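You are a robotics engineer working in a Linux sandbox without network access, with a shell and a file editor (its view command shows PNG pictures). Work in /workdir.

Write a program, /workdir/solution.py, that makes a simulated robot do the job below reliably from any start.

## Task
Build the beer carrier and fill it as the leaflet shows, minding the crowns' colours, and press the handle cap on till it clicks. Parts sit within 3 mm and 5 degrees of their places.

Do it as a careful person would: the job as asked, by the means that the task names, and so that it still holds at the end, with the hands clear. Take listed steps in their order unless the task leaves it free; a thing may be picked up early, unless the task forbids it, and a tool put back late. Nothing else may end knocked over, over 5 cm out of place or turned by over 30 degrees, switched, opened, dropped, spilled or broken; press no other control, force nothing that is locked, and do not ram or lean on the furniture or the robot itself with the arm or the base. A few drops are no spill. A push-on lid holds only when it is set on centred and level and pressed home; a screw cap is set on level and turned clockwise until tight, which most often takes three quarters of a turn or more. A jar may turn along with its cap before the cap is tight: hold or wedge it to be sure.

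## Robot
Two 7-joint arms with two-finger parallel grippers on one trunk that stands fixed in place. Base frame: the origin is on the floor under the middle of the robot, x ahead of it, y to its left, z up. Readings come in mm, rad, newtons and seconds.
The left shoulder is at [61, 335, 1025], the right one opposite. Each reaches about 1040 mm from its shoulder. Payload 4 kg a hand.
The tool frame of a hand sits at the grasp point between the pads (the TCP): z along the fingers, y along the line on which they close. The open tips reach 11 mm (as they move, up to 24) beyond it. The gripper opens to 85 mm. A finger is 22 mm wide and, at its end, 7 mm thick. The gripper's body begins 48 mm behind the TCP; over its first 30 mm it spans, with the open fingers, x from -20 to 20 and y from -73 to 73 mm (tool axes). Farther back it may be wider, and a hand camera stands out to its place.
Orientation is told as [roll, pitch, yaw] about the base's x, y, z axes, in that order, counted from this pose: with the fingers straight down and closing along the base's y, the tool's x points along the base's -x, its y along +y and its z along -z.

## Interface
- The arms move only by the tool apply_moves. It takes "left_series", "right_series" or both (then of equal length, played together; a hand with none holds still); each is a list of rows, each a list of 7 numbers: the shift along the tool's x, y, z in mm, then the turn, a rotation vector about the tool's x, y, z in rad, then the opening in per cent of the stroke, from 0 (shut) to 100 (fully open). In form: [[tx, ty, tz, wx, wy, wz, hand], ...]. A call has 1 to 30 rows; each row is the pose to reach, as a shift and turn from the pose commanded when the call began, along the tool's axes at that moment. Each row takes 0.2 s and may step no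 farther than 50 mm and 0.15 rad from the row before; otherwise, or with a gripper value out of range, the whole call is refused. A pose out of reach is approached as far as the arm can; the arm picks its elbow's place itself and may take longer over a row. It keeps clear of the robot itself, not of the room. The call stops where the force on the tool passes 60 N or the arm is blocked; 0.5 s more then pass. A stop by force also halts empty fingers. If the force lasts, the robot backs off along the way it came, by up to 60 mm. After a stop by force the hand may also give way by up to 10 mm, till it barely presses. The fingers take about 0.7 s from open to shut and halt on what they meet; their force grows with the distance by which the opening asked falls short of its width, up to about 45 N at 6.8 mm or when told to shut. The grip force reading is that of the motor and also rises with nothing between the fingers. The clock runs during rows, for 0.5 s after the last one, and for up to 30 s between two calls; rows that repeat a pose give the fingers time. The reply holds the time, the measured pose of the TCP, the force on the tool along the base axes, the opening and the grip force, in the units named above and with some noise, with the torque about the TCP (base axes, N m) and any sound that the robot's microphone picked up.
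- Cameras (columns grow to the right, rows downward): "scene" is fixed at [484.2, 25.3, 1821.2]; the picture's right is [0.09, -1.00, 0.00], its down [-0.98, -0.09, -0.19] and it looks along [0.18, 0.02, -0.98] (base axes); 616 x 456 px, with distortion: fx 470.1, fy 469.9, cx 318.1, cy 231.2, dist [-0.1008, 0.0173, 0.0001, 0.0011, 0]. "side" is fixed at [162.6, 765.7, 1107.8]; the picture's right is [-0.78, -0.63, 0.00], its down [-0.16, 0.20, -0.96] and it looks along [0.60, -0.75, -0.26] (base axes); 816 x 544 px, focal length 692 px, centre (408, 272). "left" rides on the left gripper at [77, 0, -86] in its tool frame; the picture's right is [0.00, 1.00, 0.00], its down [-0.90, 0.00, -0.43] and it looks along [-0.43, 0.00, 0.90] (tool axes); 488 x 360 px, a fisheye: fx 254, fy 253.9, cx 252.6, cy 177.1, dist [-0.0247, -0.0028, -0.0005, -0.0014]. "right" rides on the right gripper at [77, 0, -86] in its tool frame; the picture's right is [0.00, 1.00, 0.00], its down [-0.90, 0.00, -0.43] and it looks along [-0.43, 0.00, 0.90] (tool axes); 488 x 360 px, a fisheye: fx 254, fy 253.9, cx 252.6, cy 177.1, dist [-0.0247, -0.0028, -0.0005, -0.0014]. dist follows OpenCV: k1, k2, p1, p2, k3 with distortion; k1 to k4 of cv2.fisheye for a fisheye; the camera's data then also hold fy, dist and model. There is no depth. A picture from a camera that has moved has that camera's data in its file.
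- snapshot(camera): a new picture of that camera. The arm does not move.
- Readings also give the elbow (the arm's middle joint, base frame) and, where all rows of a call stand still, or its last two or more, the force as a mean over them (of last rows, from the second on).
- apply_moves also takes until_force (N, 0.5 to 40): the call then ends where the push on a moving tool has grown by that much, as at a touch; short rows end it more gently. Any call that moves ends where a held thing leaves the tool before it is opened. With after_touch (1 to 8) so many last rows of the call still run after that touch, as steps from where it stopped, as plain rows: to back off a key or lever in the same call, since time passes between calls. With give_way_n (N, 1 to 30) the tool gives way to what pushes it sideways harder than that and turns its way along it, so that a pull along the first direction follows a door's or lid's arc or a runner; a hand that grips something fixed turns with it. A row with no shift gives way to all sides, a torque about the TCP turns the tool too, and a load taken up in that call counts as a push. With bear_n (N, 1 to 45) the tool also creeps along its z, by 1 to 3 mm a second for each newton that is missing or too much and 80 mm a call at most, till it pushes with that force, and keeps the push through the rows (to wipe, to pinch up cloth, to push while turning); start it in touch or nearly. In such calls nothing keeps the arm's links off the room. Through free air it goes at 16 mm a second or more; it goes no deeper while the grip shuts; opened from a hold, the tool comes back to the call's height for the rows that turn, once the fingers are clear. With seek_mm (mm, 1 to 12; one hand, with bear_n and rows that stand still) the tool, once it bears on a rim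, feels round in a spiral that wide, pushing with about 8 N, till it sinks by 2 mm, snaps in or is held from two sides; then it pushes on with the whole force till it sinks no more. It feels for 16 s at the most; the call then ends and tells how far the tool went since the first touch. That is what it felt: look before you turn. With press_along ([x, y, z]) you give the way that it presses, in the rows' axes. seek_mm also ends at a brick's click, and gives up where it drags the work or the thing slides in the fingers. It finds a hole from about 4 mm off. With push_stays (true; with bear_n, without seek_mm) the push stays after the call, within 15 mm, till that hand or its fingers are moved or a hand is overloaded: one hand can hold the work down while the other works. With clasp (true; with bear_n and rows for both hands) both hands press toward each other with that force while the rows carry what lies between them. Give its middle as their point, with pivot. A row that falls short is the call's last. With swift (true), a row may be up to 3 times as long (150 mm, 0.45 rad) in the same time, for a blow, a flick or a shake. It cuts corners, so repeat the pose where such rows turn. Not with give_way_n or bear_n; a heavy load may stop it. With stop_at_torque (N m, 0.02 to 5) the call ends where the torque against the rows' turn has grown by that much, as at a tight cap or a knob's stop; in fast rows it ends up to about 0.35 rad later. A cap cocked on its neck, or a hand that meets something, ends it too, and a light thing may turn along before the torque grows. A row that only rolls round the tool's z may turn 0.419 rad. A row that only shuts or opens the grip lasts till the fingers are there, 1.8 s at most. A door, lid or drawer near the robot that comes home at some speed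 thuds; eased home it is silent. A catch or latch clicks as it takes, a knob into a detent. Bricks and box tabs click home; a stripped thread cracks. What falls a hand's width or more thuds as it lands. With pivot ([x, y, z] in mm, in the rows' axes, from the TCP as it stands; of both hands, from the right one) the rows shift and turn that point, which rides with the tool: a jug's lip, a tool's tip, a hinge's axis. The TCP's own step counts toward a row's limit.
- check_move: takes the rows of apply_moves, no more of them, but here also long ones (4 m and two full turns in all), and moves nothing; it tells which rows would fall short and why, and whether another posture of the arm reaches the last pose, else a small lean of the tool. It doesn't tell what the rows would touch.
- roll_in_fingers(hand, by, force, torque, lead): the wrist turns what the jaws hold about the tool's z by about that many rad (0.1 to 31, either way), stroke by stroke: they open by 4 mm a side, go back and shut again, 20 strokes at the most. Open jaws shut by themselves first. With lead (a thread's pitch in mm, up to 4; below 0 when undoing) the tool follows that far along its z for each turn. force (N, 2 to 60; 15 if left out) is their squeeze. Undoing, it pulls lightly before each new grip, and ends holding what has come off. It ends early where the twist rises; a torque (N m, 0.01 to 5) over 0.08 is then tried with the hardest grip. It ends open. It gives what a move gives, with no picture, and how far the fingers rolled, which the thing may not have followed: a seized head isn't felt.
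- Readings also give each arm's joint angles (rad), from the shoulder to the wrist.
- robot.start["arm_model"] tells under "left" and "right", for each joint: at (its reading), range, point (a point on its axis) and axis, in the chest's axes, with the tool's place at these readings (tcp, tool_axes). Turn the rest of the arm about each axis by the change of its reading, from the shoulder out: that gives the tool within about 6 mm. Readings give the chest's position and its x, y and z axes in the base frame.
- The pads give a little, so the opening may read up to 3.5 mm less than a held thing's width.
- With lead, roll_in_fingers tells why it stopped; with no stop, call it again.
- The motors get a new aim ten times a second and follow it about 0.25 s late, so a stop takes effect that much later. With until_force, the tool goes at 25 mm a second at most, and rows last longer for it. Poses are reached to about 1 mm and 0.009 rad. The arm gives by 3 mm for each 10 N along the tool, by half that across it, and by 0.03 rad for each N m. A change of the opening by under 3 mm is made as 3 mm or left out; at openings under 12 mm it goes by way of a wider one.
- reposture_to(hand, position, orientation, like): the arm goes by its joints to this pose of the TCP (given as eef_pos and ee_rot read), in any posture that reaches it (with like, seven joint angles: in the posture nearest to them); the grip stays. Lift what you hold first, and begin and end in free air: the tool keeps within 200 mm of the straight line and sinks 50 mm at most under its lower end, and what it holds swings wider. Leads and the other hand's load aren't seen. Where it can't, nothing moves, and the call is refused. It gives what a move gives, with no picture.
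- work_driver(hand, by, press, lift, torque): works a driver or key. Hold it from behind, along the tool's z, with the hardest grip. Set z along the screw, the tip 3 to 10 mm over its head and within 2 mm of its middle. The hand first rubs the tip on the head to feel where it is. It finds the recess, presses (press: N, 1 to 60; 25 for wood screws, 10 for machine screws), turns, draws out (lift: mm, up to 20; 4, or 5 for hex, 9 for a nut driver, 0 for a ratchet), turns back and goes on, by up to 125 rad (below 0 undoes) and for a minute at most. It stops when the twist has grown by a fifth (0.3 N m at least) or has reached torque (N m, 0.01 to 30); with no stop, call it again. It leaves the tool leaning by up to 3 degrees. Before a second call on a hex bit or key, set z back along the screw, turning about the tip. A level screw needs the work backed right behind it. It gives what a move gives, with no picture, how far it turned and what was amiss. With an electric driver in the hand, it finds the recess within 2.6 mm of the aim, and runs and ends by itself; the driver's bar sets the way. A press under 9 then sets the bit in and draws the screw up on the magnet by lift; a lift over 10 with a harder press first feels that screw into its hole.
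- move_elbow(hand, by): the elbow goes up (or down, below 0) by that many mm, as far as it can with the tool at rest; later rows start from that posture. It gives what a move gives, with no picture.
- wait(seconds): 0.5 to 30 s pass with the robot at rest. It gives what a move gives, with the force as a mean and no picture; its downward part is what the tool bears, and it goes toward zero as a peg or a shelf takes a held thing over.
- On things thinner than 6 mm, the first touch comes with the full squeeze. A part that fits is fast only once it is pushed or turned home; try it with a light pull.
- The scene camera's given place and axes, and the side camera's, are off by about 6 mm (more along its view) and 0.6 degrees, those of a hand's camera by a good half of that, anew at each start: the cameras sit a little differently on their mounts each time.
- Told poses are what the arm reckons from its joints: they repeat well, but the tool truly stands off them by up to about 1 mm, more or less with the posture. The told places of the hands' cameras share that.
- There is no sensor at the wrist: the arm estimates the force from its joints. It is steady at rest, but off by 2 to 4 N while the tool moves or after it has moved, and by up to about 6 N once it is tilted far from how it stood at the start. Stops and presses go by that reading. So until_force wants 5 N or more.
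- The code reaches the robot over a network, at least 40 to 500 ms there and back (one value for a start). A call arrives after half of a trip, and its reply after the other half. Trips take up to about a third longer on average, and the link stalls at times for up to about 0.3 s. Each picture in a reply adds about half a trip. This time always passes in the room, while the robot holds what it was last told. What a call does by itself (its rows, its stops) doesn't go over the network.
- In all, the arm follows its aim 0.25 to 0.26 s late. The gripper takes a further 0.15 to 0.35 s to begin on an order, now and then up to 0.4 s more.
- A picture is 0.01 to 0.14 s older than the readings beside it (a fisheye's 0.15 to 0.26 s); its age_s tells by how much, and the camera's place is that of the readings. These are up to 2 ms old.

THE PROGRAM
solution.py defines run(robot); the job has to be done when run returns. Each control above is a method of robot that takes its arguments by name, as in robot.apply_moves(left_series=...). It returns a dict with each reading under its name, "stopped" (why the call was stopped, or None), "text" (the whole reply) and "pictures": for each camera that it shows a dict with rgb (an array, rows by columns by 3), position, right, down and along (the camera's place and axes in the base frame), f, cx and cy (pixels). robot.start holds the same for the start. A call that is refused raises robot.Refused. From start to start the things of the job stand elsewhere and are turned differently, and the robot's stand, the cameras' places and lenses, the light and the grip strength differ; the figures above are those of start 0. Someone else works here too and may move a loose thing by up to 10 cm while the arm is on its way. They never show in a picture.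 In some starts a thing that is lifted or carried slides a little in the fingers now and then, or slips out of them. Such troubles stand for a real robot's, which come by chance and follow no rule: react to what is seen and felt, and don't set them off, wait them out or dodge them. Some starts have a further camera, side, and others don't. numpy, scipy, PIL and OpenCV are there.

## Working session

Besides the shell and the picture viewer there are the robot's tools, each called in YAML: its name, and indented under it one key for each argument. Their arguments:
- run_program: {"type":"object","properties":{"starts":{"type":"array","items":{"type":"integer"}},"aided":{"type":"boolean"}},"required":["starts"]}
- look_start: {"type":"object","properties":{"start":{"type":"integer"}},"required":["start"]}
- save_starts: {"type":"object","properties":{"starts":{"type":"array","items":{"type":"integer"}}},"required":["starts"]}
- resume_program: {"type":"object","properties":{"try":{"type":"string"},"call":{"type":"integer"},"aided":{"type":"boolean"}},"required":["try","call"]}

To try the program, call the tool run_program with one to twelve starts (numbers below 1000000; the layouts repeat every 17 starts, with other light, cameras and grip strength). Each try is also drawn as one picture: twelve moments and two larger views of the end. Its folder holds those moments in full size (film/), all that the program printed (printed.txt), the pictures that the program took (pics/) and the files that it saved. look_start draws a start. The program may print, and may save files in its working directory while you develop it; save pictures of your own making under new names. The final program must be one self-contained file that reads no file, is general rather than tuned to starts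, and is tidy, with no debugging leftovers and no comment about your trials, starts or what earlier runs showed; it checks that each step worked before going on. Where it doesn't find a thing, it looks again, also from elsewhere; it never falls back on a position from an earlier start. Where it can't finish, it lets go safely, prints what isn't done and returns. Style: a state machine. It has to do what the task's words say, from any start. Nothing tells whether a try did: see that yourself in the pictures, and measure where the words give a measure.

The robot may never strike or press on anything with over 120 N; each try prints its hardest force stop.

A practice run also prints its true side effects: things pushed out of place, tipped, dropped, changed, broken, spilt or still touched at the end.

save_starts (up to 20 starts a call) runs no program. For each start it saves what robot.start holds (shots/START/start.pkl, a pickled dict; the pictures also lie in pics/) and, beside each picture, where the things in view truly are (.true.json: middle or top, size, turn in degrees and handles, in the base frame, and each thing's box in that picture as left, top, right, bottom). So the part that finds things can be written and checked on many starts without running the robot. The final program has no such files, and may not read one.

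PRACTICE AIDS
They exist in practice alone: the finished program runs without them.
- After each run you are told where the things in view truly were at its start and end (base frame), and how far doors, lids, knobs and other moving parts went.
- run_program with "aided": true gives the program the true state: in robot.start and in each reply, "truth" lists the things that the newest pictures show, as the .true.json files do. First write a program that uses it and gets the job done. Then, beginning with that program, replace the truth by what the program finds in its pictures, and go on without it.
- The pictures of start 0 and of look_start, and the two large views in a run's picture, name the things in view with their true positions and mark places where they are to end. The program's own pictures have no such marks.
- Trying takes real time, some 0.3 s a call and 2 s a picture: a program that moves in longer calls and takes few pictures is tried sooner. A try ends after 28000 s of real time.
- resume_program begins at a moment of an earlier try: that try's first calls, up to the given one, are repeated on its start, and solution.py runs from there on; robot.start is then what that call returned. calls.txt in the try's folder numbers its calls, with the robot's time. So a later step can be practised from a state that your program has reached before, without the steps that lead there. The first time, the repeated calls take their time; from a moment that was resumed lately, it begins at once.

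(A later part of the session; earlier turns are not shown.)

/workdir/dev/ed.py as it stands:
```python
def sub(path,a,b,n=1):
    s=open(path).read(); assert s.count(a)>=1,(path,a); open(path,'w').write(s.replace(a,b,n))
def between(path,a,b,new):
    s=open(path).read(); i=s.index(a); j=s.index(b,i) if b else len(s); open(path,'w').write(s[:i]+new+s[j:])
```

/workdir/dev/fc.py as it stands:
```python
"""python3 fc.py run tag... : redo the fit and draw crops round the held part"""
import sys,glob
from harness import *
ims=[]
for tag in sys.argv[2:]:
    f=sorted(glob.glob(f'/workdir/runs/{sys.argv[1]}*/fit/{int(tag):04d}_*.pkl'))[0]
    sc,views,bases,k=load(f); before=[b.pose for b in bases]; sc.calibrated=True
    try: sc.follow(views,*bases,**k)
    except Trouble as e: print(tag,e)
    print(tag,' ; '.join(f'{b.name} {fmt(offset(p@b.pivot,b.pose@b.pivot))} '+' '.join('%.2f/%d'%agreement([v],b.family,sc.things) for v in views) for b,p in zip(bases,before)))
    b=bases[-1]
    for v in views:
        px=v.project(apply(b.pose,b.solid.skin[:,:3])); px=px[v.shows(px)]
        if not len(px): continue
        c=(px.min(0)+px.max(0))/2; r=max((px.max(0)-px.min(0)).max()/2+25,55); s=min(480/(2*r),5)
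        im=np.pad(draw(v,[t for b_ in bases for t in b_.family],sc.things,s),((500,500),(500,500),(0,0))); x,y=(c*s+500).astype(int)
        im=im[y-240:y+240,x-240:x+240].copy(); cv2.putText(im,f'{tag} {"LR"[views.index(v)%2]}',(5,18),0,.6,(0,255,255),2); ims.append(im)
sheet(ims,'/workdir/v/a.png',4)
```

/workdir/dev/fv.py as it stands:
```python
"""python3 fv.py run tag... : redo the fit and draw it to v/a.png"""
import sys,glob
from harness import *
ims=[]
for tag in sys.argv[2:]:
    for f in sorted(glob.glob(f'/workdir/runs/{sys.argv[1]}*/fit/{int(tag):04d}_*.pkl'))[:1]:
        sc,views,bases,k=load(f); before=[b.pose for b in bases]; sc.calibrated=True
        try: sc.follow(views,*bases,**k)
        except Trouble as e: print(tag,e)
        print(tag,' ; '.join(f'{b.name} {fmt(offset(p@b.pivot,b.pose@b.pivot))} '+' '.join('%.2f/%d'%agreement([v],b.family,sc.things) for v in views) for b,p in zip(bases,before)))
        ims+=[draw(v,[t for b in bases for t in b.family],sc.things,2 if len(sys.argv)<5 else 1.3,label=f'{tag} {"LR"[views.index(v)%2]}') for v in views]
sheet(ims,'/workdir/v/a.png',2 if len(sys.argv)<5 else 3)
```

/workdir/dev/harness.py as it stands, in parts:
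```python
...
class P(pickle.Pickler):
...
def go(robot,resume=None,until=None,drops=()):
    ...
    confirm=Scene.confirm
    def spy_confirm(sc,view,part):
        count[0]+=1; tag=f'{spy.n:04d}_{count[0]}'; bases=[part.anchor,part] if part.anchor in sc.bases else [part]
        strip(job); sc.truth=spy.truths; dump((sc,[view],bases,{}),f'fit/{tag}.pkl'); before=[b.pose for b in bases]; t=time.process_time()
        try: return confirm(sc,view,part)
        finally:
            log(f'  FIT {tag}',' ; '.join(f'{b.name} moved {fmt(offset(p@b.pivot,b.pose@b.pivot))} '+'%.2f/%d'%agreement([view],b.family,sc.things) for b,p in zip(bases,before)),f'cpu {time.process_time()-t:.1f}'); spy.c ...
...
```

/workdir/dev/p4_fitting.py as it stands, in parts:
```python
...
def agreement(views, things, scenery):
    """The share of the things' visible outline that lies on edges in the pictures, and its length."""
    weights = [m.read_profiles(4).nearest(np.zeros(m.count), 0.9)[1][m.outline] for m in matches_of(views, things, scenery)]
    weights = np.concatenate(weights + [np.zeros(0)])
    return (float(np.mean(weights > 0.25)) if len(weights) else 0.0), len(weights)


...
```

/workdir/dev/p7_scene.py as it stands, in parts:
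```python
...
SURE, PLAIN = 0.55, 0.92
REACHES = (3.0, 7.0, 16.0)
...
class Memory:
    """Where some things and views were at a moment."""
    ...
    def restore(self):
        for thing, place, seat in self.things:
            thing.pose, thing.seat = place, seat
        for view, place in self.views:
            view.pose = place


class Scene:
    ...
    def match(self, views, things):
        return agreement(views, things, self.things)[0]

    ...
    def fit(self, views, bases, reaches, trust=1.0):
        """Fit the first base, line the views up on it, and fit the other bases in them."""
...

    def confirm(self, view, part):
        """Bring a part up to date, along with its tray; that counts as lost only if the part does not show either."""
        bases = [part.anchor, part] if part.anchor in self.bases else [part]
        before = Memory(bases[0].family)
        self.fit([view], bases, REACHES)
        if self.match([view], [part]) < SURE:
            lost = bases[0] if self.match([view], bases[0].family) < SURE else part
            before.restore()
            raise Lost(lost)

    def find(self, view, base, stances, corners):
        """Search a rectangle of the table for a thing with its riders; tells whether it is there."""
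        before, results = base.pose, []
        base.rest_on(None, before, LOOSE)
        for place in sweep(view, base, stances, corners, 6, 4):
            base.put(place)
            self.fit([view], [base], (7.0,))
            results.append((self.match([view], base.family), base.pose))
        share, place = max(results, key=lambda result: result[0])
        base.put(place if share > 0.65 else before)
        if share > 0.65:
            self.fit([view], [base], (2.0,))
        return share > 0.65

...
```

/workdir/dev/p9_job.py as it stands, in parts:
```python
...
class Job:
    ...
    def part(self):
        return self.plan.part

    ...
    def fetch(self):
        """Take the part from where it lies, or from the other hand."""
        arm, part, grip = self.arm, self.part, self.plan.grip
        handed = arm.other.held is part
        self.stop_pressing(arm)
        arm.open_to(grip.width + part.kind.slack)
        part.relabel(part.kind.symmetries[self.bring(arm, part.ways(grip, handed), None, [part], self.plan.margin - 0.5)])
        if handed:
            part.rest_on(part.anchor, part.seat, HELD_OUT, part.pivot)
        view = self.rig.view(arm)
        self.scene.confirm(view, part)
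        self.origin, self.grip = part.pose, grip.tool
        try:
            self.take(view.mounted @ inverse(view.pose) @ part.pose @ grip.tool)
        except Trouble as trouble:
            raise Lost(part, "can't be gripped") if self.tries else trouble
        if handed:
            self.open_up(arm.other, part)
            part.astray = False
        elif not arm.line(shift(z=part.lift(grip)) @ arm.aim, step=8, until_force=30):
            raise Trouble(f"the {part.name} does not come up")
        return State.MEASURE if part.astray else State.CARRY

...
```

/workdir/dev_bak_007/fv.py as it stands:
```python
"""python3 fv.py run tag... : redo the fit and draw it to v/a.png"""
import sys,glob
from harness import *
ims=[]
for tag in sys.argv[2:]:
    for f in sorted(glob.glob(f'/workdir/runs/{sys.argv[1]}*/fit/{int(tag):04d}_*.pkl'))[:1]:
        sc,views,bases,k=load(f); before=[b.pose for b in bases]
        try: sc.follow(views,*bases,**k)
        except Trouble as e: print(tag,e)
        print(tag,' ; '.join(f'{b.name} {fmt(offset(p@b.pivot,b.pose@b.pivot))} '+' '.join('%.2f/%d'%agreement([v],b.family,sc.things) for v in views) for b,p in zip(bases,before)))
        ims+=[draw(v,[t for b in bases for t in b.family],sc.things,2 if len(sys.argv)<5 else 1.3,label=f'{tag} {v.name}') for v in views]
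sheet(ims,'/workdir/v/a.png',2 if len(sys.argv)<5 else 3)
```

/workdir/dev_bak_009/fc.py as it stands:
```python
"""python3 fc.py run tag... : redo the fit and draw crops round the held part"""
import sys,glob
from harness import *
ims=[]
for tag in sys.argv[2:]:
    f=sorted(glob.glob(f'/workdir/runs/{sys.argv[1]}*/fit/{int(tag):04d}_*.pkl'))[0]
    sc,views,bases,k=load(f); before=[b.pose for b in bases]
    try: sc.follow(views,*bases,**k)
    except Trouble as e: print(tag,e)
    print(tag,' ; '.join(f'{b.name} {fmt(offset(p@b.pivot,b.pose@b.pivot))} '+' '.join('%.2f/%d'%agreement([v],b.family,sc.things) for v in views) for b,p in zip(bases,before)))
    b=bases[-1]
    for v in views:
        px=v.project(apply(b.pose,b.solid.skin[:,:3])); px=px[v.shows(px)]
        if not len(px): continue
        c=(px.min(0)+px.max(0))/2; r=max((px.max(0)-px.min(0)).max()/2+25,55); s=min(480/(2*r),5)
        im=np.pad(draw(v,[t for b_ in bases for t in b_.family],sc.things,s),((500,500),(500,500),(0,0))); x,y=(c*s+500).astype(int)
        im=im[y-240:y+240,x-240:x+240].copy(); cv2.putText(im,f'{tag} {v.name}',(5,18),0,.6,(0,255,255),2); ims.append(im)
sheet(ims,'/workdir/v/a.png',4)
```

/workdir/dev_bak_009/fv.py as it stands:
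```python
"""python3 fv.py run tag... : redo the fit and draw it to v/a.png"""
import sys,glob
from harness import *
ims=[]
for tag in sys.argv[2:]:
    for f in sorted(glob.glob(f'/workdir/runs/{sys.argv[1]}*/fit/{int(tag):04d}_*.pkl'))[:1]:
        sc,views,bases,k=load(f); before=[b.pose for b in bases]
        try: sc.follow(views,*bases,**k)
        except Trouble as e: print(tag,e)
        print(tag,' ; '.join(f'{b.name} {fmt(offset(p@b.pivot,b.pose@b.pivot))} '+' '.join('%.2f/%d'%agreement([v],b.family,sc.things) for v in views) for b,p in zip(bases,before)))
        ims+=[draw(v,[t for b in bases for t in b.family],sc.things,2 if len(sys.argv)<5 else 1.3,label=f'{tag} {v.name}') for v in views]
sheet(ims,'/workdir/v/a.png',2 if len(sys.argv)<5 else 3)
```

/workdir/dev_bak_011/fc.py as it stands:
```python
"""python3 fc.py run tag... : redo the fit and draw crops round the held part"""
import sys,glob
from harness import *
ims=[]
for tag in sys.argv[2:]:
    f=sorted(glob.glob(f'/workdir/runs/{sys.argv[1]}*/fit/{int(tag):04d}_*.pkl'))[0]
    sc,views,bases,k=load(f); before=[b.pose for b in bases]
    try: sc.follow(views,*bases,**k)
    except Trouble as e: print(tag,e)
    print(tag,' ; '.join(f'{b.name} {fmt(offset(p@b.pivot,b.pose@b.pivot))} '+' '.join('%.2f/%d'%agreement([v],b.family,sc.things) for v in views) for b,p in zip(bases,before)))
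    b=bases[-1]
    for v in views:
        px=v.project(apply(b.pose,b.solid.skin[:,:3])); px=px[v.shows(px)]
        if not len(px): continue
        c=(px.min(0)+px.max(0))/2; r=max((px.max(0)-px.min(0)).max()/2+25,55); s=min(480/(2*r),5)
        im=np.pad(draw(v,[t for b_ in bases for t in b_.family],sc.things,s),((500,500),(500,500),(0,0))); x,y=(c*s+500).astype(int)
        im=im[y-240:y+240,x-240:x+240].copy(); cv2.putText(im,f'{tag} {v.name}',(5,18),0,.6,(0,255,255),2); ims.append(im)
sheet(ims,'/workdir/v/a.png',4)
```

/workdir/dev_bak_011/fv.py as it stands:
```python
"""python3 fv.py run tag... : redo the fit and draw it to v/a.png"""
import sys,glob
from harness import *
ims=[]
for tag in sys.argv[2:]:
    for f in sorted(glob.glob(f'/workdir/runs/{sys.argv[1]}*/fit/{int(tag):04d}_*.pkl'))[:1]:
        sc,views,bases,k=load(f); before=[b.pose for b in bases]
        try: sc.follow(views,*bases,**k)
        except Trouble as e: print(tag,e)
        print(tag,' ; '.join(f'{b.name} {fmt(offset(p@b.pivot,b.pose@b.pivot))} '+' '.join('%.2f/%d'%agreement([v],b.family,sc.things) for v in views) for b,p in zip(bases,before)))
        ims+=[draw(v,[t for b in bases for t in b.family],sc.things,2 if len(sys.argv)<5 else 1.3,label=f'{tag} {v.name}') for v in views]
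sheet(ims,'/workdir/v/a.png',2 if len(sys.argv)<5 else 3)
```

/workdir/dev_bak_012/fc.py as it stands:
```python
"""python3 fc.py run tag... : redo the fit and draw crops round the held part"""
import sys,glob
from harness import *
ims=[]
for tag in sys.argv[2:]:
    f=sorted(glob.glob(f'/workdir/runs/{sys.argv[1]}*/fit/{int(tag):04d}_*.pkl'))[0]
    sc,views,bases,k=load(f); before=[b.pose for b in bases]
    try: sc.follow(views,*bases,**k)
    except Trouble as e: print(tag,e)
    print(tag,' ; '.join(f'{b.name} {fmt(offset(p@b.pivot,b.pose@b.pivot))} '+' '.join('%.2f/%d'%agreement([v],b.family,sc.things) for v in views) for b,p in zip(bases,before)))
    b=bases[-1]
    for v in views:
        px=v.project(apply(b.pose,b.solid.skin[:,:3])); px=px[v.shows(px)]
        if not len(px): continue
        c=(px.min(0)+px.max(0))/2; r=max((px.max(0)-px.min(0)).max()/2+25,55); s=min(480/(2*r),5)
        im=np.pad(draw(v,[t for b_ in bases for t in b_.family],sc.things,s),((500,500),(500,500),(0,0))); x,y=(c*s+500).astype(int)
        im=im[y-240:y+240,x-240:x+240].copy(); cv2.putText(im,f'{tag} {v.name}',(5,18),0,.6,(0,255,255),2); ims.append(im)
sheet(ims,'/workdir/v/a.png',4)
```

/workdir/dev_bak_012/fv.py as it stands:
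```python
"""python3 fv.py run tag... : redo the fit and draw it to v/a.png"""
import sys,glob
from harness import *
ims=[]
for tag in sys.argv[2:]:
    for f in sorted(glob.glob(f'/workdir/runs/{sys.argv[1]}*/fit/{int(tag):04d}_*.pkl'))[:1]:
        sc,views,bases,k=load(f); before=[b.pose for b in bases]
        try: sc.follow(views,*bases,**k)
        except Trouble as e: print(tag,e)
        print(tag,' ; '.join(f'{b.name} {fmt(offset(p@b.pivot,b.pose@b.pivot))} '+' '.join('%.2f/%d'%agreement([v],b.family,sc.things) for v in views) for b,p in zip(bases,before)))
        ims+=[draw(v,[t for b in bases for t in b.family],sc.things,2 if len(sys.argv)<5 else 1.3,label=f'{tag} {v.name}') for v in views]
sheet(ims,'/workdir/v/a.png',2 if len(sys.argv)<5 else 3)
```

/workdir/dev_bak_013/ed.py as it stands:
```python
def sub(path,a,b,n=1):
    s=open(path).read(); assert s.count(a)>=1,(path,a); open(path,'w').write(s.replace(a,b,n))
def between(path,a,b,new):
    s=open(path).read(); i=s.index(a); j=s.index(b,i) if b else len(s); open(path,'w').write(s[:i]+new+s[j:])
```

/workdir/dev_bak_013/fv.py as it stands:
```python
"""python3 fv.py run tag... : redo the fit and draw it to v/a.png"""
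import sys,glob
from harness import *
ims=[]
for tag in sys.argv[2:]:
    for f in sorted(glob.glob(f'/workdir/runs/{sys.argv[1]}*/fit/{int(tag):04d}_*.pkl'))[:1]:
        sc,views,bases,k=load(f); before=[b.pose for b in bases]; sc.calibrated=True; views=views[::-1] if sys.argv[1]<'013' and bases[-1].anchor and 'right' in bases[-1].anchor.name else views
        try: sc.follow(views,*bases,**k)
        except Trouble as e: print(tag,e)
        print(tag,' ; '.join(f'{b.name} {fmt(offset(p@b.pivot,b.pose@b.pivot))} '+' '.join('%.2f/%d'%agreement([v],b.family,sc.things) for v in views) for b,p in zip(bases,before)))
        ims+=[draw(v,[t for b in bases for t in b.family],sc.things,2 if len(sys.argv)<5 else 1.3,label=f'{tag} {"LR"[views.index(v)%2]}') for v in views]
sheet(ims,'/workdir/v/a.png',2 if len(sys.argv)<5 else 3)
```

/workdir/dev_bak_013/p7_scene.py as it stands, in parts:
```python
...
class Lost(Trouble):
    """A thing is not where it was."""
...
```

```bash
cd /workdir/dev; python - <<'E'
from ed import *
between('p7_scene.py','    def confirm(self, view, part):','    def find(','''    def confirm(self, view, part, wary):
        """Bring a part up to date, along with its tray; a wary look doubts a tray that fits only fairly."""
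        bases = [part.anchor, part] if part.anchor in self.bases else [part]
        before = Memory(bases[0].family)
        self.fit([view], bases, REACHES)
        share, count = agreement([view], bases[0].family, self.things)
        if wary and len(bases) > 1 and share < 0.8 and count > 200 or self.match([view], [part]) < SURE:
            before.restore()
            raise Lost(bases[0] if wary and share < 0.8 else part)

''')
sub('p9_job.py','self.scene.confirm(view, part)','self.scene.confirm(view, part, wary=not self.tries)')
sub('harness.py','def spy_confirm(sc,view,part):','def spy_confirm(sc,view,part,wary):')
sub('harness.py','return confirm(sc,view,part)','return confirm(sc,view,part,wary)')
E
cd ../runs; grep -E "^==|PRINT|INJECT|RETRIEVE|SKIP|plan |placed|^  cpu|^     \||  err" 014_start31/log.txt | awk '/INJECT/{p=1} p' | awk '/^==/{printf "%s %s; ", $2, $3; next} {print "\n" $0}' | grep -v '^$' | grep -v "^  err floor \[[-0-9. ]*\]$" | cut -c1-200 | head -150
```

```text
  INJECTED DROP end panel [706.86 405.71 948.03]
PRINT carry: the end panel slipped out of the left hand
retrieve @106; 
  RETRIEVE R0118_22 end panel True [707.54 417.18 814.59] rpy [90.01 -0.19 -1.26] centre [704.83 293.71 814.57] 0.94/636 cpu 144.0
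  err end panel [-0.8 -0.7 -0.6]
  cpu 150
choose @118; 
  plan right end panel left part 1 grip [73] margin 2.5 cost 3.7
fetch @118; 
  err end panel [-0.4 -0.9 -0.8]
measure @127; 
  err end panel [-0.7 -0.9 -1.3]
choose @133; carry @133; align @137; 
  err end panel [-0.2 -0.6 -0.8] ; floor [-0.2 -0.4 -0.8]
  err end panel [-0.4 -0.6 -1.5] ; floor [-0.1 -0.5 -1.1]
slide_on @156; release @160; check @162; 
  err end panel [-0.3 -0.4 -0.4] ; floor [ 0.4 -0.8 -0.9]
PRINT check: the right end panel is 10.0 mm short of its seat
  placed right end panel [-0.4 -10.0 0.1 | -3.2 0.0 -0.2] floor [602.6   22.81 740.94] rpy [0.01 0.01 0.02]
check @165; 
  err end panel [-0.2 -0.5 -0.4] ; floor [ 0.3 -0.8 -1. ]
PRINT check: the right end panel is 10.2 mm short of its seat
  placed right end panel [-0.4 -10.2 0.1 | -3.3 -0.0 -0.1] floor [602.69  22.81 741.03] rpy [ 0.01  0.02 -0.02]
regrip @171; back_out @176; carry @177; align @178; 
  err end panel [-0.4 -0.  -0.9] ; floor [ -2.3 -58.   19.8]
  err end panel [-0.2  0.1 -0.4] ; floor [ -0.3 -48.3   5.2]
slide_on @199; release @203; check @205; 
  err end panel [-0.1 -0.3 -1.1] ; floor [-0.8 -0.8 -0.6]
  placed right end panel [0.1 -3.0 0.4 | -4.5 -0.1 0.2] floor [607.77  21.8  740.62] rpy [ 0.01 -0.    2.04]
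choose @208; 
  plan left end panel left part 0 grip [1] margin 2.5 cost 0.7
fetch @208; 
  err end panel [-0.8 -1.8 -1.5]
carry @216; align @219; 
  err end panel [-1.  -0.6  0.9] ; floor [-0.8 -1.6 -0.2]
  err end panel [-0.9 -1.4 -0.8] ; floor [-0.7 -0.8 -2.2]
slide_on @235; release @239; check @241; 
  err end panel [-0.5 -0.5 -0.2] ; floor [-1.1  0.5 -1.5]
  placed left end panel [0.3 1.9 -0.9 | -0.0 -0.1 -0.1] floor [609.15  21.55 741.51] rpy [ 0.04 -0.04  2.09]
choose @244; 
  plan far right peg right part 9 grip [0] margin 2.5 cost 3.0
fetch @244; 
  err peg [ 0.3 -0.2 -0.5]
carry @253; align @255; 
  err floor [ 1.3  2.  -1. ] ; peg [ 1.   0.5 -0.8]
lower @265; release @266; check @268; 
  err floor [ 1.6  1.7 -0.8] ; peg [ 0.9  0.1 -0.8]
  placed far right peg [0.3 0.0 -0.4 | 0.9 0.3 0.8] floor [606.41  19.26 740.75] rpy [ 0.04 -0.01  2.17]
choose @271; 
  plan near right peg right part 7 grip [0] margin 2.5 cost 1.9
fetch @271; 
  err peg [ 0.6 -0.2 -0.6]
carry @280; 
  INJECTED DROP peg [ 637.46 -174.19  833.04]
PRINT carry: the peg slipped out of the right hand
retrieve @283; 
  RETRIEVE R0297_43 peg False [    0.     0. -3000.] rpy [0. 0. 0.] centre [    0.      0.  -2976.5] 0.00/0 cpu 64.1
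PRINT retrieve: the peg is not in sight
  cpu 67
retrieve @297; 
  RETRIEVE R0311_47 peg True [ 634.8  -174.18  748.52] rpy [ 0.17  0.32 -0.54] centre [ 634.93 -174.25  772.02] 0.89/107 cpu 16.8
  err peg [ 2.1 -0.7 -0. ]
choose @311; 
  plan near right peg right part 7 grip [0] margin 2.5 cost 2.8
fetch @311; 
  err peg [ 0.9 -1.4 -0. ]
measure @321; 
  err peg [ 0.1 -1.  -0.9]
choose @326; carry @326; 
PRINT carry: the right arm can't get there
choose @326; carry @326; 
PRINT carry: the right arm can't get there
choose @326; carry @326; align @327; 
  err floor [ 1.6  1.6 -0.6] ; peg [ 0.5  0.2 -0.6]
  err floor [ 1.7  1.5 -0.5] ; peg [ 0.9 -0.5  0.3]
lower @339; release @340; check @342; 
  err floor [ 0.9  0.4 -0.5] ; peg [ 0.6  0.9 -0.8]
  placed near right peg [-0.1 -0.5 -0.2 | 0.5 0.4 0.4] floor [607.05  19.6  740.51] rpy [0.01 0.02 2.18]
choose @345; 
  plan far left peg left part 8 grip [0] margin 2.5 cost 2.4
fetch @345; 
  err peg [-0.7  0.9 -0.5]
carry @355; align @357; 
  err floor [-0.1 -2.4 -1.2] ; peg [-0.7 -1.2 -1.3]
lower @367; release @368; check @370; 
  err floor [ 0.2 -1.9 -1. ] ; peg [ 0.2 -1.  -0.9]
  placed far left peg [0.2 0.7 -0.6 | 0.3 0.3 -0.4] floor [607.77  21.88 740.97] rpy [-0.03 -0.02  1.7 ]
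choose @373; 
  plan near left peg left part 10 grip [0] margin 2.5 cost 1.9
fetch @373; 
  err peg [-0.7  0.7 -0.5]
carry @381; align @383; 
  err floor [ 0.2 -2.4 -0.9] ; peg [-0.5 -1.7 -0.8]
lower @390; release @391; check @393; 
  err floor [-0.2 -2.3 -0.8] ; peg [ 0.4 -2.  -1.5]
  placed near left peg [0.2 0.1 0.3 | -0.7 -0.6 -0.4] floor [608.2   22.26 740.76] rpy [-0.02 -0.01  1.81]
choose @396; 
  plan far side rail left part 3 grip [1] margin 2.5 cost 0.9
fetch @396; 
  err side rail [-1.  -0.2 -1.3]
carry @404; 
  INJECTED DROP side rail [703.93 322.42 855.25]
PRINT carry: the side rail slipped out of the left hand
retrieve @407; 
  RETRIEVE R0420_63 side rail True [703.79 322.57 750.46] rpy [ 0.27 -0.03 -1.34] centre [703.77 322.43 780.46] 0.95/500 cpu 130.0
  err side rail [-1.8 -1.4 -1.5]
  cpu 134
choose @420; 
  plan far side rail left part 3 grip [1] margin 2.5 cost 1.1
fetch @420; 
  err side rail [-1.2 -1.  -1.5]
measure @428; 
  err side rail [-1.2 -0.3 -2.5]
choose @432; carry @432; align @436; 
  err floor [-1.1  0.4 -1. ] ; side rail [-0.9 -0.1 -1. ]
  err floor [-1.2  0.4 -1. ] ; side rail [-0.8 -0.1 -0.7]
lower @447; release @448; check @450; 
  err floor [-1.5  0.3 -1.4] ; side rail [-0.7 -0.2 -2. ]
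  placed far side rail [0.1 -0.0 0.6 | 0.4 0.0 -0.1] floor [609.48  19.74 741.41] rpy [ 0.02 -0.04  2.02]
choose @453; 
  plan near side rail left part 2 grip [1] margin 2.5 cost 0.8
fetch @453; 
  err side rail [-1.2 -0.4 -1.2]
carry @460; align @465; 
  err floor [-1.8  0.5 -0.9] ; side rail [-1.3  0.8 -0.9]
lower @473; release @474; check @476; 
  err floor [-1.4  0.5 -1.3] ; side rail [-0.9  0.  -1. ]
  placed near side rail [-0.2 -0.7 -0.3 | -0.3 -0.0 0.0] floor [609.44  19.47 741.34] rpy [ 0.02 -0.03  1.94]
choose @479; 
  plan right cross divider left part 6 grip [4] margin 2.5 cost 1.4
fetch @479; 
  err cross divider [-1.3 -0.4 -1.5]
carry @488; 
  INJECTED DROP cross divider [637.51 189.27 966.45]
     | heard: thud
PRINT carry: the cross divider slipped out of the left hand
retrieve @493; 
  RETRIEVE R0509_76 cross divider True [646.6  185.39 740.18] rpy [-0.7  -0.11 -2.44] centre [646.56 185.75 770.18] 0.98/256 cpu 78.2
  err cross divider [-1.6 -0.8 -0.2]
  cpu 81
choose @509; 
  plan right cross divider, held out right part 6 grip [212] margin 0.5 cost 3.8
fetch @509; 
  err cross divider [2.4 0.3 0. ]
     | heard: thud
PRINT fetch: the cross divider slipped out of the right hand
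retrieve @518; 
  RETRIEVE R0532_81 cross divider True [650.61 184.3  740.23] rpy [ -1.98  -0.09 177.59] centre [650.61 183.26 770.21] 0.92/190 cpu 70.3
  err cross divider [-1.6 -2.3 -0.2]
  cpu 73
```

```bash
cd /workdir/runs; awk '/== fetch @118/,/== choose @208/' 014_start31/log.txt | grep -v TRUTH | cut -c1-200 | sed 's/M \[[^]]*\]//' | head -100
```

```text
== fetch @118 t281 right end panel
  #119 apply l t312 [591.4 552.8 920.7] F [-0.8, -1.2, 1.2]  gap 82.4 rows 2 [0. 0. 0.]  
  #120 repos l t317 [ 559.9  470.6 1030.3] F [0.5, 0.4, -0.7]  gap 82.4   
  #121 repos l t322 [ 615.2  308.4 1009. ] F [0.0, 0.6, -0.4]  gap 82.4   
  #122 repos l t326 [703.3 226.8 878.4] F [-0.8, -0.1, -0.1]  gap 82.4   
  FIT 0124_23 end panel moved [-0.5 0.1 0.2 | -0.1 0.0 -0.1] 0.99/178 cpu 0.1
  err end panel [-0.4 -0.9 -0.8]
  #125 apply l t330 [702.5 227.3 828.2] F [-0.5, -0.9, 1.2]  gap 82.4 rows 9 [ 0.1 -0.6 49.4] {'until_force': 12} 
  #126 apply l t332 [702.5 227.4 828.7] F [-0.9, 0.6, 0.7]  gap 70.0 rows 2 [0. 0. 0.]  
  #127 apply l t340 [ 702.7  227.6 1003.9] F [-1.1, 0.3, -1.2]  gap 69.7 rows 22 [  -0.5    0.5 -175.4] {'until_force': 30} 
== measure @127 t340 right end panel
  #128 apply r t342 [ 370.1 -429.9 1100.1] F [0.1, -0.2, -2.6]  gap 85.1 rows 2 [0. 0. 0.]  
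  #129 repos r t346 [ 268.6 -283.7 1009.4] F [-2.8, -1.2, -0.7]  gap 85.1   
  #130 repos r t350 [ 564.8  155.6 1100.2] F [-0.3, 1.7, -0.6]  gap 85.1   
  FIT 0133_24 end panel moved [18.7 0.1 -1.8 | 0.2 -61.1 0.2] 0.94/266 0.99/119 cpu 2.8
  err end panel [-0.7 -0.9 -1.3]
== choose @133 t352 
== carry @133 t352 right end panel
  #134 repos r t360 [ 268.8 -284.1 1009.8] F [-1.5, -1.3, -2.1]  gap 85.1   
  #135 repos r t364 [ 369.9 -429.7 1100. ] F [0.1, 0.4, -0.4]  gap 85.1   
  #136 repos l t366 [ 568.9  -36.4 1105.8] F [-1.1, -0.5, -0.7]  gap 69.1   
  #137 repos l t369 [ 603.3 -124.5  981.3] F [-1.5, -0.2, -1.5]  gap 69.1   
== align @137 t369 right end panel
  #138 repos r t373 [ 446.5 -339.4 1029.9] F [-1.1, -2.3, -2.2]  gap 85.1   
  #139 repos r t380 [ 523.9 -248.7  899.5] F [-2.3, 4.4, -1.6]  gap 85.1   
  FIT 0142_25 floor moved [-0.9 -1.5 -0.3 | 0.0 -0.0 0.0] 0.80/61 1.00/37 ; end panel moved [0.5 0.1 0.2 | 0.1 -1.1 -0.1] 0.91/268 0.92/179 cpu 1.2
  err end panel [-0.2 -0.6 -0.8] ; floor [-0.2 -0.4 -0.8]
  #143 apply l t384 [ 602.6 -126.1  980.4] F [-1.0, 0.4, -1.6]  gap 69.1 rows 1 [-1.2 -0.9  0.9] {'until_force': 10} 
  #144 apply l t386 [ 602.5 -125.9  952.5] F [-0.3, -1.4, -1.5]  gap 69.1 rows 6 [13.   0.  24.8] {'until_force': 10} 
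  #145 apply r t388 [ 524.  -248.6  899.6] F [-2.2, 4.4, -1.6]  gap 0.0 rows 2 [0. 0. 0.]  
  #146 repos r t390 [ 523.9 -248.8  950. ] F [-0.5, 2.2, -2.0]  gap 0.0   
  #147 repos r t395 [ 388.5 -113.8  856. ] F [-1.7, 3.1, -1.3]  gap 0.0   
  #148 repos r t398 [537.3  35.6 851.6] F [-2.8, 0.7, -2.6]  gap 0.0   
  #149 repos r t400 [592.1  20.1 810.8] F [0.2, -0.8, -2.7]  gap 0.0   
  #150 apply r t401 [592.4  20.2 792.1] F [-1.1, -0.3, -0.1]  gap 0.0 rows 1 [-15.6   0.   10.9] {'until_force': 15} 
  #151 apply r t403 [592.2  20.2 786.3] F [-7.4, -1.0, 13.3]  gap 0.0 rows 7 [-11.5   0.    8. ]  
  FIT 0154_26 floor moved [-0.1 0.1 0.3 | -0.0 0.0 0.1] 0.89/76 0.97/172 ; end panel moved [-0.3 -0.1 -0.0 | -0.0 -0.1 -0.0] 0.89/268 0.97/100 cpu 0.8
  err end panel [-0.4 -0.6 -1.5] ; floor [-0.1 -0.5 -1.1]
  #155 apply l t406 [ 602.3 -125.9  953.2] F [-0.9, -1.7, -0.6]  gap 69.1 rows 1 [0.1 0.2 0. ] {'until_force': 10} 
  #156 apply l t408 [ 601.9 -125.9  939.4] F [-1.7, -0.5, -1.4]  gap 69.1 rows 3 [ 6.  -0.  11.5] {'until_force': 10} 
== slide_on @156 t408 right end panel
  #157 apply l t409 [ 602.8 -126.1  938.4] F [-1.2, -1.7, 4.0]  gap 69.1 rows 4 [ 2.1 -0.   4. ] {'until_force': 10} 
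  short [  0.42 -42.19   0.1 ]
  #158 apply l t410 [ 602.3 -124.3  938.4] F [-1.0, -0.3, -1.7]  gap 69.1 rows 1 [-0.9  0.  -3.8]  
  #159 apply l t415 [602.5 -77.1 938.2] F [1.7, -2.6, -2.0]  gap 69.1 rows 20 [ 43.4   0.2 -22.7] {'until_force': 10} 
  short [ 0.17  4.64 -0.22]
  #160 apply l t417 [602.5 -82.2 938.8] F [0.4, -0.2, -3.0]  gap 69.1 rows 4 [-5.8 -0.   3. ]  
== release @160 t417 right end panel
  #161 apply l t419 [602.1 -82.3 939.4] F [-0.5, -0.6, 1.9]  gap 83.2 rows 2 [0. 0. 0.]  
  #162 apply l t421 [602.6 -61.7 979. ] F [-2.4, -0.8, -0.5]  gap 83.2 rows 6 [ -0.   0. -45.]  
== check @162 t421 right end panel
  FIT 0165_27 floor moved [0.5 2.3 -0.2 | 0.0 -0.0 -0.0] 1.00/49 0.97/118 ; end panel moved [0.0 -7.7 -0.1 | -3.2 0.0 -0.2] 0.91/249 0.97/86 cpu 0.6
  err end panel [-0.3 -0.4 -0.4] ; floor [ 0.4 -0.8 -0.9]
PRINT check: the right end panel is 10.0 mm short of its seat
  placed right end panel [-0.4 -10.0 0.1 | -3.2 0.0 -0.2] floor [602.6   22.81 740.94] rpy [0.01 0.01 0.02]
== check @165 t422 right end panel
  #166 apply r t424 [592.5  20.3 808.1] F [-1.8, -0.8, -1.7]  gap 0.0 rows 2 [ 24.6  -0.  -17.2]  
  #167 apply r t426 [592.7  20.4 808.3] F [-1.9, -0.9, -1.8]  gap 85.1 rows 2 [0. 0. 0.]  
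  #168 repos r t429 [421.6 -30.  900.2] F [-1.7, -0.6, -1.1]  gap 85.1   
  FIT 0171_28 floor moved [0.1 0.0 0.1 | -0.0 0.0 -0.0] 1.00/49 0.98/118 1.00/59 0.90/168 ; end panel moved [-0.4 -10.2 0.2 | -3.3 0.0 -0.1] 0.92/248 0.97/86 0.90/248 0.94/153 cpu 1.4
  err end panel [-0.2 -0.5 -0.4] ; floor [ 0.3 -0.8 -1. ]
PRINT check: the right end panel is 10.2 mm short of its seat
  placed right end panel [-0.4 -10.2 0.1 | -3.3 -0.0 -0.1] floor [602.69  22.81 741.03] rpy [ 0.01  0.02 -0.02]
== regrip @171 t430 right end panel
  #172 repos l t434 [ 602.2  -29.3 1040.9] F [-0.2, -1.3, 1.4]  gap 83.2   
  #173 repos l t437 [ 543.   -29.6 1060.2] F [-2.8, 0.0, 2.6]  gap 83.2   
  #174 repos l t439 [602.4 -18.9 926.8] F [-1.0, -0.7, 1.4]  gap 83.2   
  #175 apply l t442 [601.8 -64.2 929.6] F [-1.5, 0.2, 1.4]  gap 83.2 rows 8 [-0.  0. 45.] {'until_force': 12} 
  #176 apply l t444 [602.1 -63.7 929.7] F [-0.5, -0.3, 0.8]  gap 69.7 rows 2 [0. 0. 0.]  
== back_out @176 t444 right end panel
  #177 apply l t448 [ 602.9 -106.7  972.8] F [-0.3, -1.2, -2.3]  gap 69.1 rows 18 [-40.2   0.5  44.6] {'until_force': 25} 
== carry @177 t448 right end panel
  #178 repos l t449 [ 602.9 -106.7  972.7] F [-0.8, -1.0, -2.6]  gap 69.1   
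== align @178 t449 right end panel
  #179 repos r t455 [ 308.6 -130.9  809.6] F [-1.3, -1.1, 0.7]  gap 85.1   
  #180 repos r t461 [ 494.9 -232.2  898.8] F [-1.2, 1.8, -1.1]  gap 85.1   
  #184 repos r t466 [ 507.4 -214.3  970.8] F [-1.3, 1.3, -1.6]  gap 85.1   
  #185 repos r t471 [ 544.4 -162.  1064.2] F [0.7, -0.7, -1.2]  gap 85.1   
  FIT 0187_29 floor moved [3.6 10.1 -1.8 | -0.0 -0.0 1.0] 0.00/0 0.54/80 0.75/36 ; end panel moved [2.3 0.2 -0.2 | -0.1 -5.7 0.1] 0.95/176 0.89/211 0.81/175 cpu 1.6
  err end panel [-0.4 -0.  -0.9] ; floor [ -2.3 -58.   19.8]
  #188 apply l t476 [608.5 -96.7 972.6] F [-0.8, -2.0, -2.1]  gap 69.1 rows 4 [-0.5  5.6 -9.8] {'until_force': 10} 
  #189 apply l t478 [608.4 -96.8 944.4] F [-1.5, -1.6, -1.0]  gap 69.1 rows 6 [27.9  0.   2.8] {'until_force': 10} 
  #190 apply r t480 [ 544.6 -162.  1063.8] F [0.7, -0.6, -1.1]  gap 0.0 rows 2 [0. 0. 0.]  
  #194 apply r t485 [ 544.7 -161.6 1063.7] F [-1.8, 0.6, -1.3]  gap 84.8 rows 2 [0. 0. 0.]  
  #195 repos r t486 [ 557.  -143.4 1012.1] F [0.9, 0.4, -2.4]  gap 84.8   
  FIT 0197_30 floor moved [1.0 -1.6 1.6 | 0.0 -0.0 1.3] 0.00/0 0.63/57 0.60/43 ; end panel moved [1.4 0.2 -0.7 | 0.0 -5.9 -0.1] 0.97/186 0.87/186 0.83/174 cpu 1.6
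  err end panel [-0.2  0.1 -0.4] ; floor [ -0.3 -48.3   5.2]
  #198 apply l t491 [611.9 -98.9 947.9] F [-2.4, -0.9, -3.2]  gap 69.1 rows 4 [-3.2  3.8  2.4] {'until_force': 10} 
  #199 apply l t492 [612.8 -99.5 934.5] F [-1.3, -1.8, 0.8]  gap 69.1 rows 3 [12.7 -0.   2.6] {'until_force': 10} 
== slide_on @199 t492 right end panel
  #200 apply l t494 [612.8 -99.  934.2] F [0.1, -1.7, 5.2]  gap 69.1 rows 4 [ 4.4 -0.   0.9] {'until_force': 10} 
  short [  0.73 -42.73   0.16]
  #201 apply l t494 [612.2 -98.1 934.1] F [-1.1, -2.4, 1.2]  gap 69.1 rows 1 [-3.6 -0.  -1.7]  
  #202 apply l t499 [610.4 -49.9 934.3] F [-1.8, -1.4, -0.1]  gap 69.1 rows 20 [  9.8  -0.  -48. ] {'until_force': 10} 
  short [0.31 7.59 0.03]
  #203 apply l t501 [610.1 -56.1 934.3] F [-1.9, 0.5, -1.6]  gap 68.8 rows 4 [-1.3  0.   6.4]  
== release @203 t501 right end panel
  #204 apply l t502 [610.  -56.1 934.4] F [-1.7, -0.1, 1.1]  gap 83.2 rows 2 [0. 0. 0.]  
  #205 apply l t504 [609.2 -11.3 943.6] F [-0.9, -0.3, 1.0]  gap 83.2 rows 6 [ -0.   0. -45.]  
== check @205 t504 right end panel
```

```bash
cd /workdir/runs; awk '/== fetch @509/,/== retrieve @518/' 014_start31/log.txt | grep -v TRUTH | cut -c1-200 | head -20;  grep -E "^==|PRINT|INJECT|RETRIEVE|SKIP|plan |placed|^  cpu|^     \||  err" 014_start31/log.txt | awk '/INJECTED DROP bottle/{p=1} p' | awk '/^==/{printf "%s %s; ", $2, $3; next} {print "\n" $0}' | grep -v '^$' | grep -v "^  err floor \[[-0-9. ]*\]$" | cut -c1-200 | head -70; cd ../dev; OMP_NUM_THREADS=1 python fc.py 014_start31 515 514 516 2>&1 | tail -3
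```

```text
== fetch @509 t1210 right cross divider, held out
  #510 apply r t1243 [ 370.1 -430.1 1100. ] F [-1.6, 1.4, -0.4] M [0.03, -0.31, -0.13] gap 21.6 rows 2 [0. 0. 0.]  
  #511 repos r t1246 [ 406.3 -275.2 1055.3] F [-2.3, -0.1, -0.2] M [0.11, -0.24, -0.08] gap 21.6   
  #512 repos r t1250 [419.9  36.3 996.8] F [-3.5, 0.3, -0.9] M [0.23, -0.45, -0.25] gap 21.6   
  #513 repos r t1253 [516.8 191.8 802.3] F [-3.2, 0.6, -0.1] M [0.03, -0.16, -0.06] gap 21.6   
  FIT 0515_77 cross divider moved [-4.0 -1.1 -0.2 | 0.1 0.0 -0.0] 0.95/115 cpu 0.0
  err cross divider [2.4 0.3 0. ]
  #516 apply r t1258 [555.7 188.7 777.8] F [-3.4, 3.4, -1.4] M [-0.31, -0.33, -0.45] gap 21.6 rows 9 [-2.4  1.1 46.7] {'until_force': 12} 
  #517 apply r t1259 [555.5 188.8 777.9] F [-3.6, 2.5, -1.4] M [-0.24, -0.34, -0.32] gap 5.9 rows 2 [0. 0. 0.]  
  #518 apply r t1268 [555.6 188.6 975.5] F [-0.9, 2.6, -0.6] M [-0.06, -0.17, -0.42] gap 0.0 rows 26 [ 180.2    2.2 -103.7] {'until_force': 30} STOP stopped in row 25 (right hand): the held thing left
     | heard: thud
PRINT fetch: the cross divider slipped out of the right hand
== retrieve @518 t1268 right cross divider, held out
  INJECTED DROP bottle [ 749.52 -231.04  945.85]
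     | heard: thud
PRINT carry: the bottle slipped out of the right hand
retrieve @791; 
  RETRIEVE R0805_121 bottle True [ 751.62 -230.86  749.51] rpy [ -0.71   0.1  104.33] centre [ 750.57 -230.98  834.51] 0.95/284 cpu 77.8
  cpu 82
choose @805; 
  plan red bottle of the near row right part 13 grip [2] margin 2.5 cost 1.3
fetch @805; measure @814; choose @818; carry @818; align @822; 
lower @833; release @835; check @837; 
  placed red bottle of the near row [-0.8 3.1 0.0 | 0.1 -0.1 0.0] floor [607.42  20.09 740.59] rpy [-0.04  0.03  1.84]
choose @840; 
  plan black bottle of the near row right part 14 grip [2] margin 2.5 cost 0.9
fetch @840; carry @847; align @850; 
lower @860; release @862; check @864; 
  placed black bottle of the near row [0.8 0.7 0.5 | 0.4 0.0 0.0] floor [606.75  19.65 740.65] rpy [-0.03 -0.01  1.79]
choose @867; 
  plan yellow bottle of the near row right part 12 grip [2] margin 2.5 cost 1.3
fetch @867; 
  err bottle [ 1.1  0.  -0.8]
carry @874; align @877; 
  err bottle [ 1.1 -0.4 -1.8] ; floor [ 0.5 -1.  -0.6]
  err bottle [ 1.5 -0.2 -2.5] ; floor [ 0.8 -0.7 -0.2]
lower @887; release @889; check @891; 
  err bottle [ 1.5 -0.1 -1.1] ; floor [ 0.9 -0.5 -0.7]
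  placed yellow bottle of the near row [-0.2 -0.5 0.5 | -0.1 0.1 -0.1] floor [607.13  20.48 740.65] rpy [ 0.04 -0.07  1.81]
choose @894; 
  plan handle left part 15 grip [0] margin 0.5 cost 2.5
fetch @894; carry @905; 
  INJECTED DROP handle [ 565.6  -287.44  873.31]
     | heard: thud
PRINT carry: the handle slipped out of the left hand
retrieve @909; 
  RETRIEVE R0922_139 handle True [ 604.79 -179.1   762.62] rpy [ -8.17  -1.94 -98.31] centre [ 589.7  -282.44  766.15] 0.92/500 cpu 126.6
  cpu 129
choose @922; 
  cpu 35
  plan handle, set on the table right part 15 grip [35] margin -1.0 cost 3.5
fetch @922; measure @930; choose @936; 
  plan handle left part 15 grip [1] margin 2.5 cost 1.9
fetch @936; carry @944; align @949; 
thread @959; 
PRINT thread: the handle does not go through
back_out @960; carry @961; 
PRINT carry: the left arm can't get there
choose @961; carry @961; align @969; lower @976; release @978; check @980; 
  placed handle, set on the table [0.4 0.0 0.0 | 0.0 0.0 -0.1] floor [606.67  17.7  739.98] rpy [0.09 0.02 1.71]
choose @983; 
  plan handle left part 15 grip [1] margin -1.0 cost 2.0
fetch @983; carry @989; align @992; 
thread @1002; 
PRINT thread: the handle does not go through
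back_out @1010; carry @1012; align @1013; 
thread @1022; 
choose @1031; 
  plan handle cap right part 16 grip [0] margin 2.5 cost 2.0
fetch @1031; carry @1039; align @1041; 
press_cap @1045; 
     | heard: snap
release @1052; check @1054; 
  placed handle cap [-0.4 0.0 -1.4 | 0.0 0.4 -0.0] floor [607.37  19.06 739.62] rpy [ 0.02 -0.03  2.02]
choose @1057; finish @1057; inspect @1060; 
    f=sorted(glob.glob(f'/workdir/runs/{sys.argv[1]}*/fit/{int(tag):04d}_*.pkl'))[0]
      ~~~~~~~~~~~~~~~~~~~~~~~~~~~~~~~~~~~~~~~~~~~~~~~~~~~~~~~~~~~~~~~~~~~~~~~~~~~^^^
IndexError: list index out of range
```

```bash
cd /workdir/runs; awk '/== align @949/,/== choose @1031/' 014_start31/log.txt | grep -v TRUTH | grep -E "FIT|short|STOP|PRINT|^==|err|apply l" | cut -c1-220 | head -70; cd ../dev;  OMP_NUM_THREADS=1 python fv.py 014_start31 958 1001 1021
```

```text
== align @949 t2342 handle
  FIT 0958_143 floor moved [-0.1 -2.5 0.2 | -0.1 0.1 -0.0] 0.00/0 0.90/865 0.89/793 ; handle moved [-4.5 -0.1 -0.4 | -0.0 -1.4 0.1] 0.55/69 0.97/143 0.41/145 cpu 7.5
  err floor [1.3 2.3 0. ]
  #959 apply l t2371 [590.3 379.4 970.6] F [0.1, -0.4, -0.3] M [0.16, -0.05, 0.37] gap 29.5 rows 2 [ 6.6 -0.   1.1] {'until_force': 10} 
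== thread @959 t2371 handle
  #960 apply l t2373 [590.8 363.4 971.1] F [1.0, 4.6, -0.6] M [0.11, -0.06, 0.2] gap 29.5 rows 30 [115.9   0.1  23.5] {'until_force': 9} STOP stopped in row 8 (left hand): the force on the tool changed by as much as was 
  short [  0.38 227.28   0.42]
PRINT thread: the handle does not go through
== back_out @960 t2373 handle
  #961 apply l t2374 [589.8 376.2 970.1] F [0.3, 0.4, -0.3] M [0.08, -0.16, 0.37] gap 29.5 rows 4 [-15.5  -0.   -3.2] {'until_force': 25} 
== carry @961 t2374 handle
PRINT carry: the left arm can't get there
== choose @961 t2374 
== carry @961 t2374 handle, set on the table
== align @969 t2402 handle, set on the table
  FIT 0975_144 handle moved [4.8 -0.5 -1.9 | 0.0 0.8 0.4] 1.00/76 0.99/152 cpu 0.2
  #976 apply l t2415 [742.6 143.7 796.1] F [0.1, -0.9, 0.3] M [0.26, 0.03, 0.18] gap 29.5 rows 2 [-4.8  0.5  1.8] {'until_force': 10} 
== lower @976 t2415 handle, set on the table
  #977 apply l t2419 [743.  143.7 766.3] F [-1.6, -0.8, 8.2] M [0.31, 0.05, 0.27] gap 29.5 rows 16 [-7.1 -0.  37.8] {'until_force': 10} 
  short [ 0.62 -0.36  4.04]
  #978 apply l t2420 [741.6 144.1 766.4] F [-1.1, -1.4, 0.3] M [0.33, -0.04, 0.23] gap 29.5 rows 1 [ 1.4  0.  -7.4]  
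== release @978 t2420 handle, set on the table
  #979 apply l t2422 [741.8 144.  766.3] F [-0.8, -1.7, -0.3] M [0.35, -0.07, 0.22] gap 43.9 rows 2 [0. 0. 0.]  
  #980 apply l t2424 [742.  152.2 810.7] F [-1.4, -0.1, 0.7] M [0.13, -0.22, 0.23] gap 43.9 rows 6 [  0.   0. -45.]  
== check @980 t2424 handle, set on the table
  FIT 0983_145 handle moved [-0.2 -0.4 -0.1 | 0.1 0.0 -0.1] 0.87/102 0.96/175 cpu 0.2
== choose @983 t2425 
== fetch @983 t2425 handle
  FIT 0986_146 handle moved [0.5 0.3 -0.3 | -0.0 0.0 0.5] 0.97/102 cpu 0.0
  #987 apply l t2432 [742.  143.8 764.4] F [-1.4, -2.4, 2.8] M [0.5, -0.1, 0.25] gap 43.9 rows 9 [-0.4  0.7 50.5] {'until_force': 12} 
  #988 apply l t2434 [742.1 143.8 766.2] F [-2.3, -0.7, 5.1] M [0.2, -0.06, 0.24] gap 29.2 rows 2 [0. 0. 0.]  
  #989 apply l t2437 [742.3 144.2 808.6] F [-1.1, -0.6, -0.8] M [0.12, -0.12, 0.0] gap 29.2 rows 6 [  7.8   0.  -44.3] {'until_force': 30} 
== carry @989 t2437 handle
== align @992 t2443 handle
  FIT 1001_147 floor moved [1.3 0.5 1.0 | 0.0 -0.0 0.2] 0.00/0 0.93/868 0.90/803 ; handle moved [0.2 -0.6 -0.7 | 0.1 -1.2 0.2] 0.99/78 0.96/149 0.95/151 cpu 6.4
  err floor [-0.   1.8 -1. ]
  #1002 apply l t2470 [597.4 384.4 974. ] F [-1.1, -1.4, -0.2] M [0.33, -0.01, 0.12] gap 29.2 rows 1 [-0.4  1.1 -0.4] {'until_force': 10} 
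== thread @1002 t2470 handle
  #1003 apply l t2477 [601.1 265.4 974. ] F [-0.4, 0.2, -1.1] M [0.24, 0.07, 0.18] gap 29.2 rows 30 [116.    0.4  22.7] {'until_force': 9} 
  #1004 apply l t2482 [604.2 182.6 973.9] F [-0.8, -0.6, -0.2] M [0.22, 0.09, 0.06] gap 29.2 rows 21 [81.2  0.3 15.9] {'until_force': 9} 
  short [ 0.02 41.4  -0.41]
  FIT 1008_148 floor moved [1.2 1.5 -0.9 | 0.0 -0.1 0.1] 0.94/436 0.93/783 ; handle moved [0.6 0.0 -1.2 | -0.0 -0.5 -0.1] 0.93/74 0.87/137 cpu 4.9
  err floor [-1.1  0.3 -0.1]
  #1009 apply l t2494 [604.3 184.7 972.3] F [-0.1, -1.4, 0.9] M [0.22, 0.1, 0.13] gap 29.2 rows 1 [-2.3 -1.   1.6]  
  #1010 apply l t2497 [605.8 161.3 972.2] F [-2.0, 1.9, 1.2] M [0.19, -0.25, 0.13] gap 29.2 rows 11 [41.1  0.1  8.4] {'until_force': 9} STOP stopped in row 10 (left hand): the force on the tool changed by as much as was 
  short [ 0.3  18.16  0.1 ]
PRINT thread: the handle does not go through
== back_out @1010 t2497 handle
  #1011 apply l t2504 [600.5 309.9 972.2] F [-1.1, -1.2, -0.4] M [0.08, -0.29, 0.04] gap 29.2 rows 30 [-146.9   -0.4  -30.1] {'until_force': 25} 
  #1012 apply l t2508 [597.3 384.6 972.2] F [-0.4, -1.1, 0.0] M [0.21, -0.09, 0.04] gap 29.2 rows 15 [-73.4  -0.2 -15. ] {'until_force': 25} 
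== carry @1012 t2508 handle
== align @1013 t2509 handle
  FIT 1021_149 floor moved [-1.5 -1.1 1.0 | -0.1 0.0 -0.1] 0.00/0 0.91/895 0.90/925 ; handle moved [-0.8 -0.2 0.8 | 0.0 0.2 0.1] 0.99/78 0.94/158 0.95/151 cpu 6.8
  err floor [ 0.3  1.4 -1.1]
  #1022 apply l t2532 [597.  384.5 973.6] F [-0.6, -0.8, -0.1] M [0.2, -0.01, 0.13] gap 29.2 rows 1 [ 1.7  1.1 -0.9] {'until_force': 10} 
== thread @1022 t2532 handle
  #1023 apply l t2539 [600.6 266.6 973.9] F [-0.5, -0.8, -0.3] M [0.23, -0.06, 0.19] gap 29.5 rows 30 [115.9   0.6  23.2] {'until_force': 9} 
  #1024 apply l t2544 [603.9 183.8 974.4] F [0.5, 0.4, 1.7] M [0.17, -0.06, 0.2] gap 29.5 rows 21 [81.2  0.4 16.3] {'until_force': 9} 
  short [ 0.32 42.15  0.62]
  FIT 1029_150 floor moved [1.6 1.2 -0.4 | 0.0 -0.1 0.1] 0.95/442 0.92/782 ; handle moved [0.2 0.1 1.2 | 0.0 0.2 -0.3] 0.90/73 0.93/140 cpu 5.0
  err floor [-1.3  0.2 -0.7]
  #1030 apply l t2560 [604.9 185.4 974.6] F [-0.2, 0.0, 0.3] M [0.15, -0.14, -0.03] gap 29.5 rows 1 [-1.2 -1.  -1.4]  
  #1031 apply l t2563 [606.2 143.1 974.1] F [-0.4, -1.0, 0.2] M [0.25, 0.21, 0.05] gap 29.5 rows 11 [41.2  0.   8.1] {'until_force': 9} 
  short [-0.02 -0.08 -0.45]
== choose @1031 t2563 
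958 floor [-0.1 -2.5 0.2 | -0.1 0.1 -0.0] 0.00/0 0.90/865 0.89/793 ; handle [-4.5 -0.1 -0.4 | -0.0 -1.4 0.1] 0.55/69 0.97/143 0.41/145
1001 floor [1.3 0.5 1.0 | 0.0 -0.0 0.2] 0.00/0 0.93/868 0.90/803 ; handle [0.2 -0.6 -0.7 | 0.1 -1.2 0.2] 0.99/78 0.96/149 0.95/151
1021 floor [-1.5 -1.1 1.0 | -0.1 0.0 -0.1] 0.00/0 0.91/895 0.90/925 ; handle [-0.8 -0.2 0.8 | 0.0 0.2 0.1] 0.99/78 0.94/158 0.95/151
```

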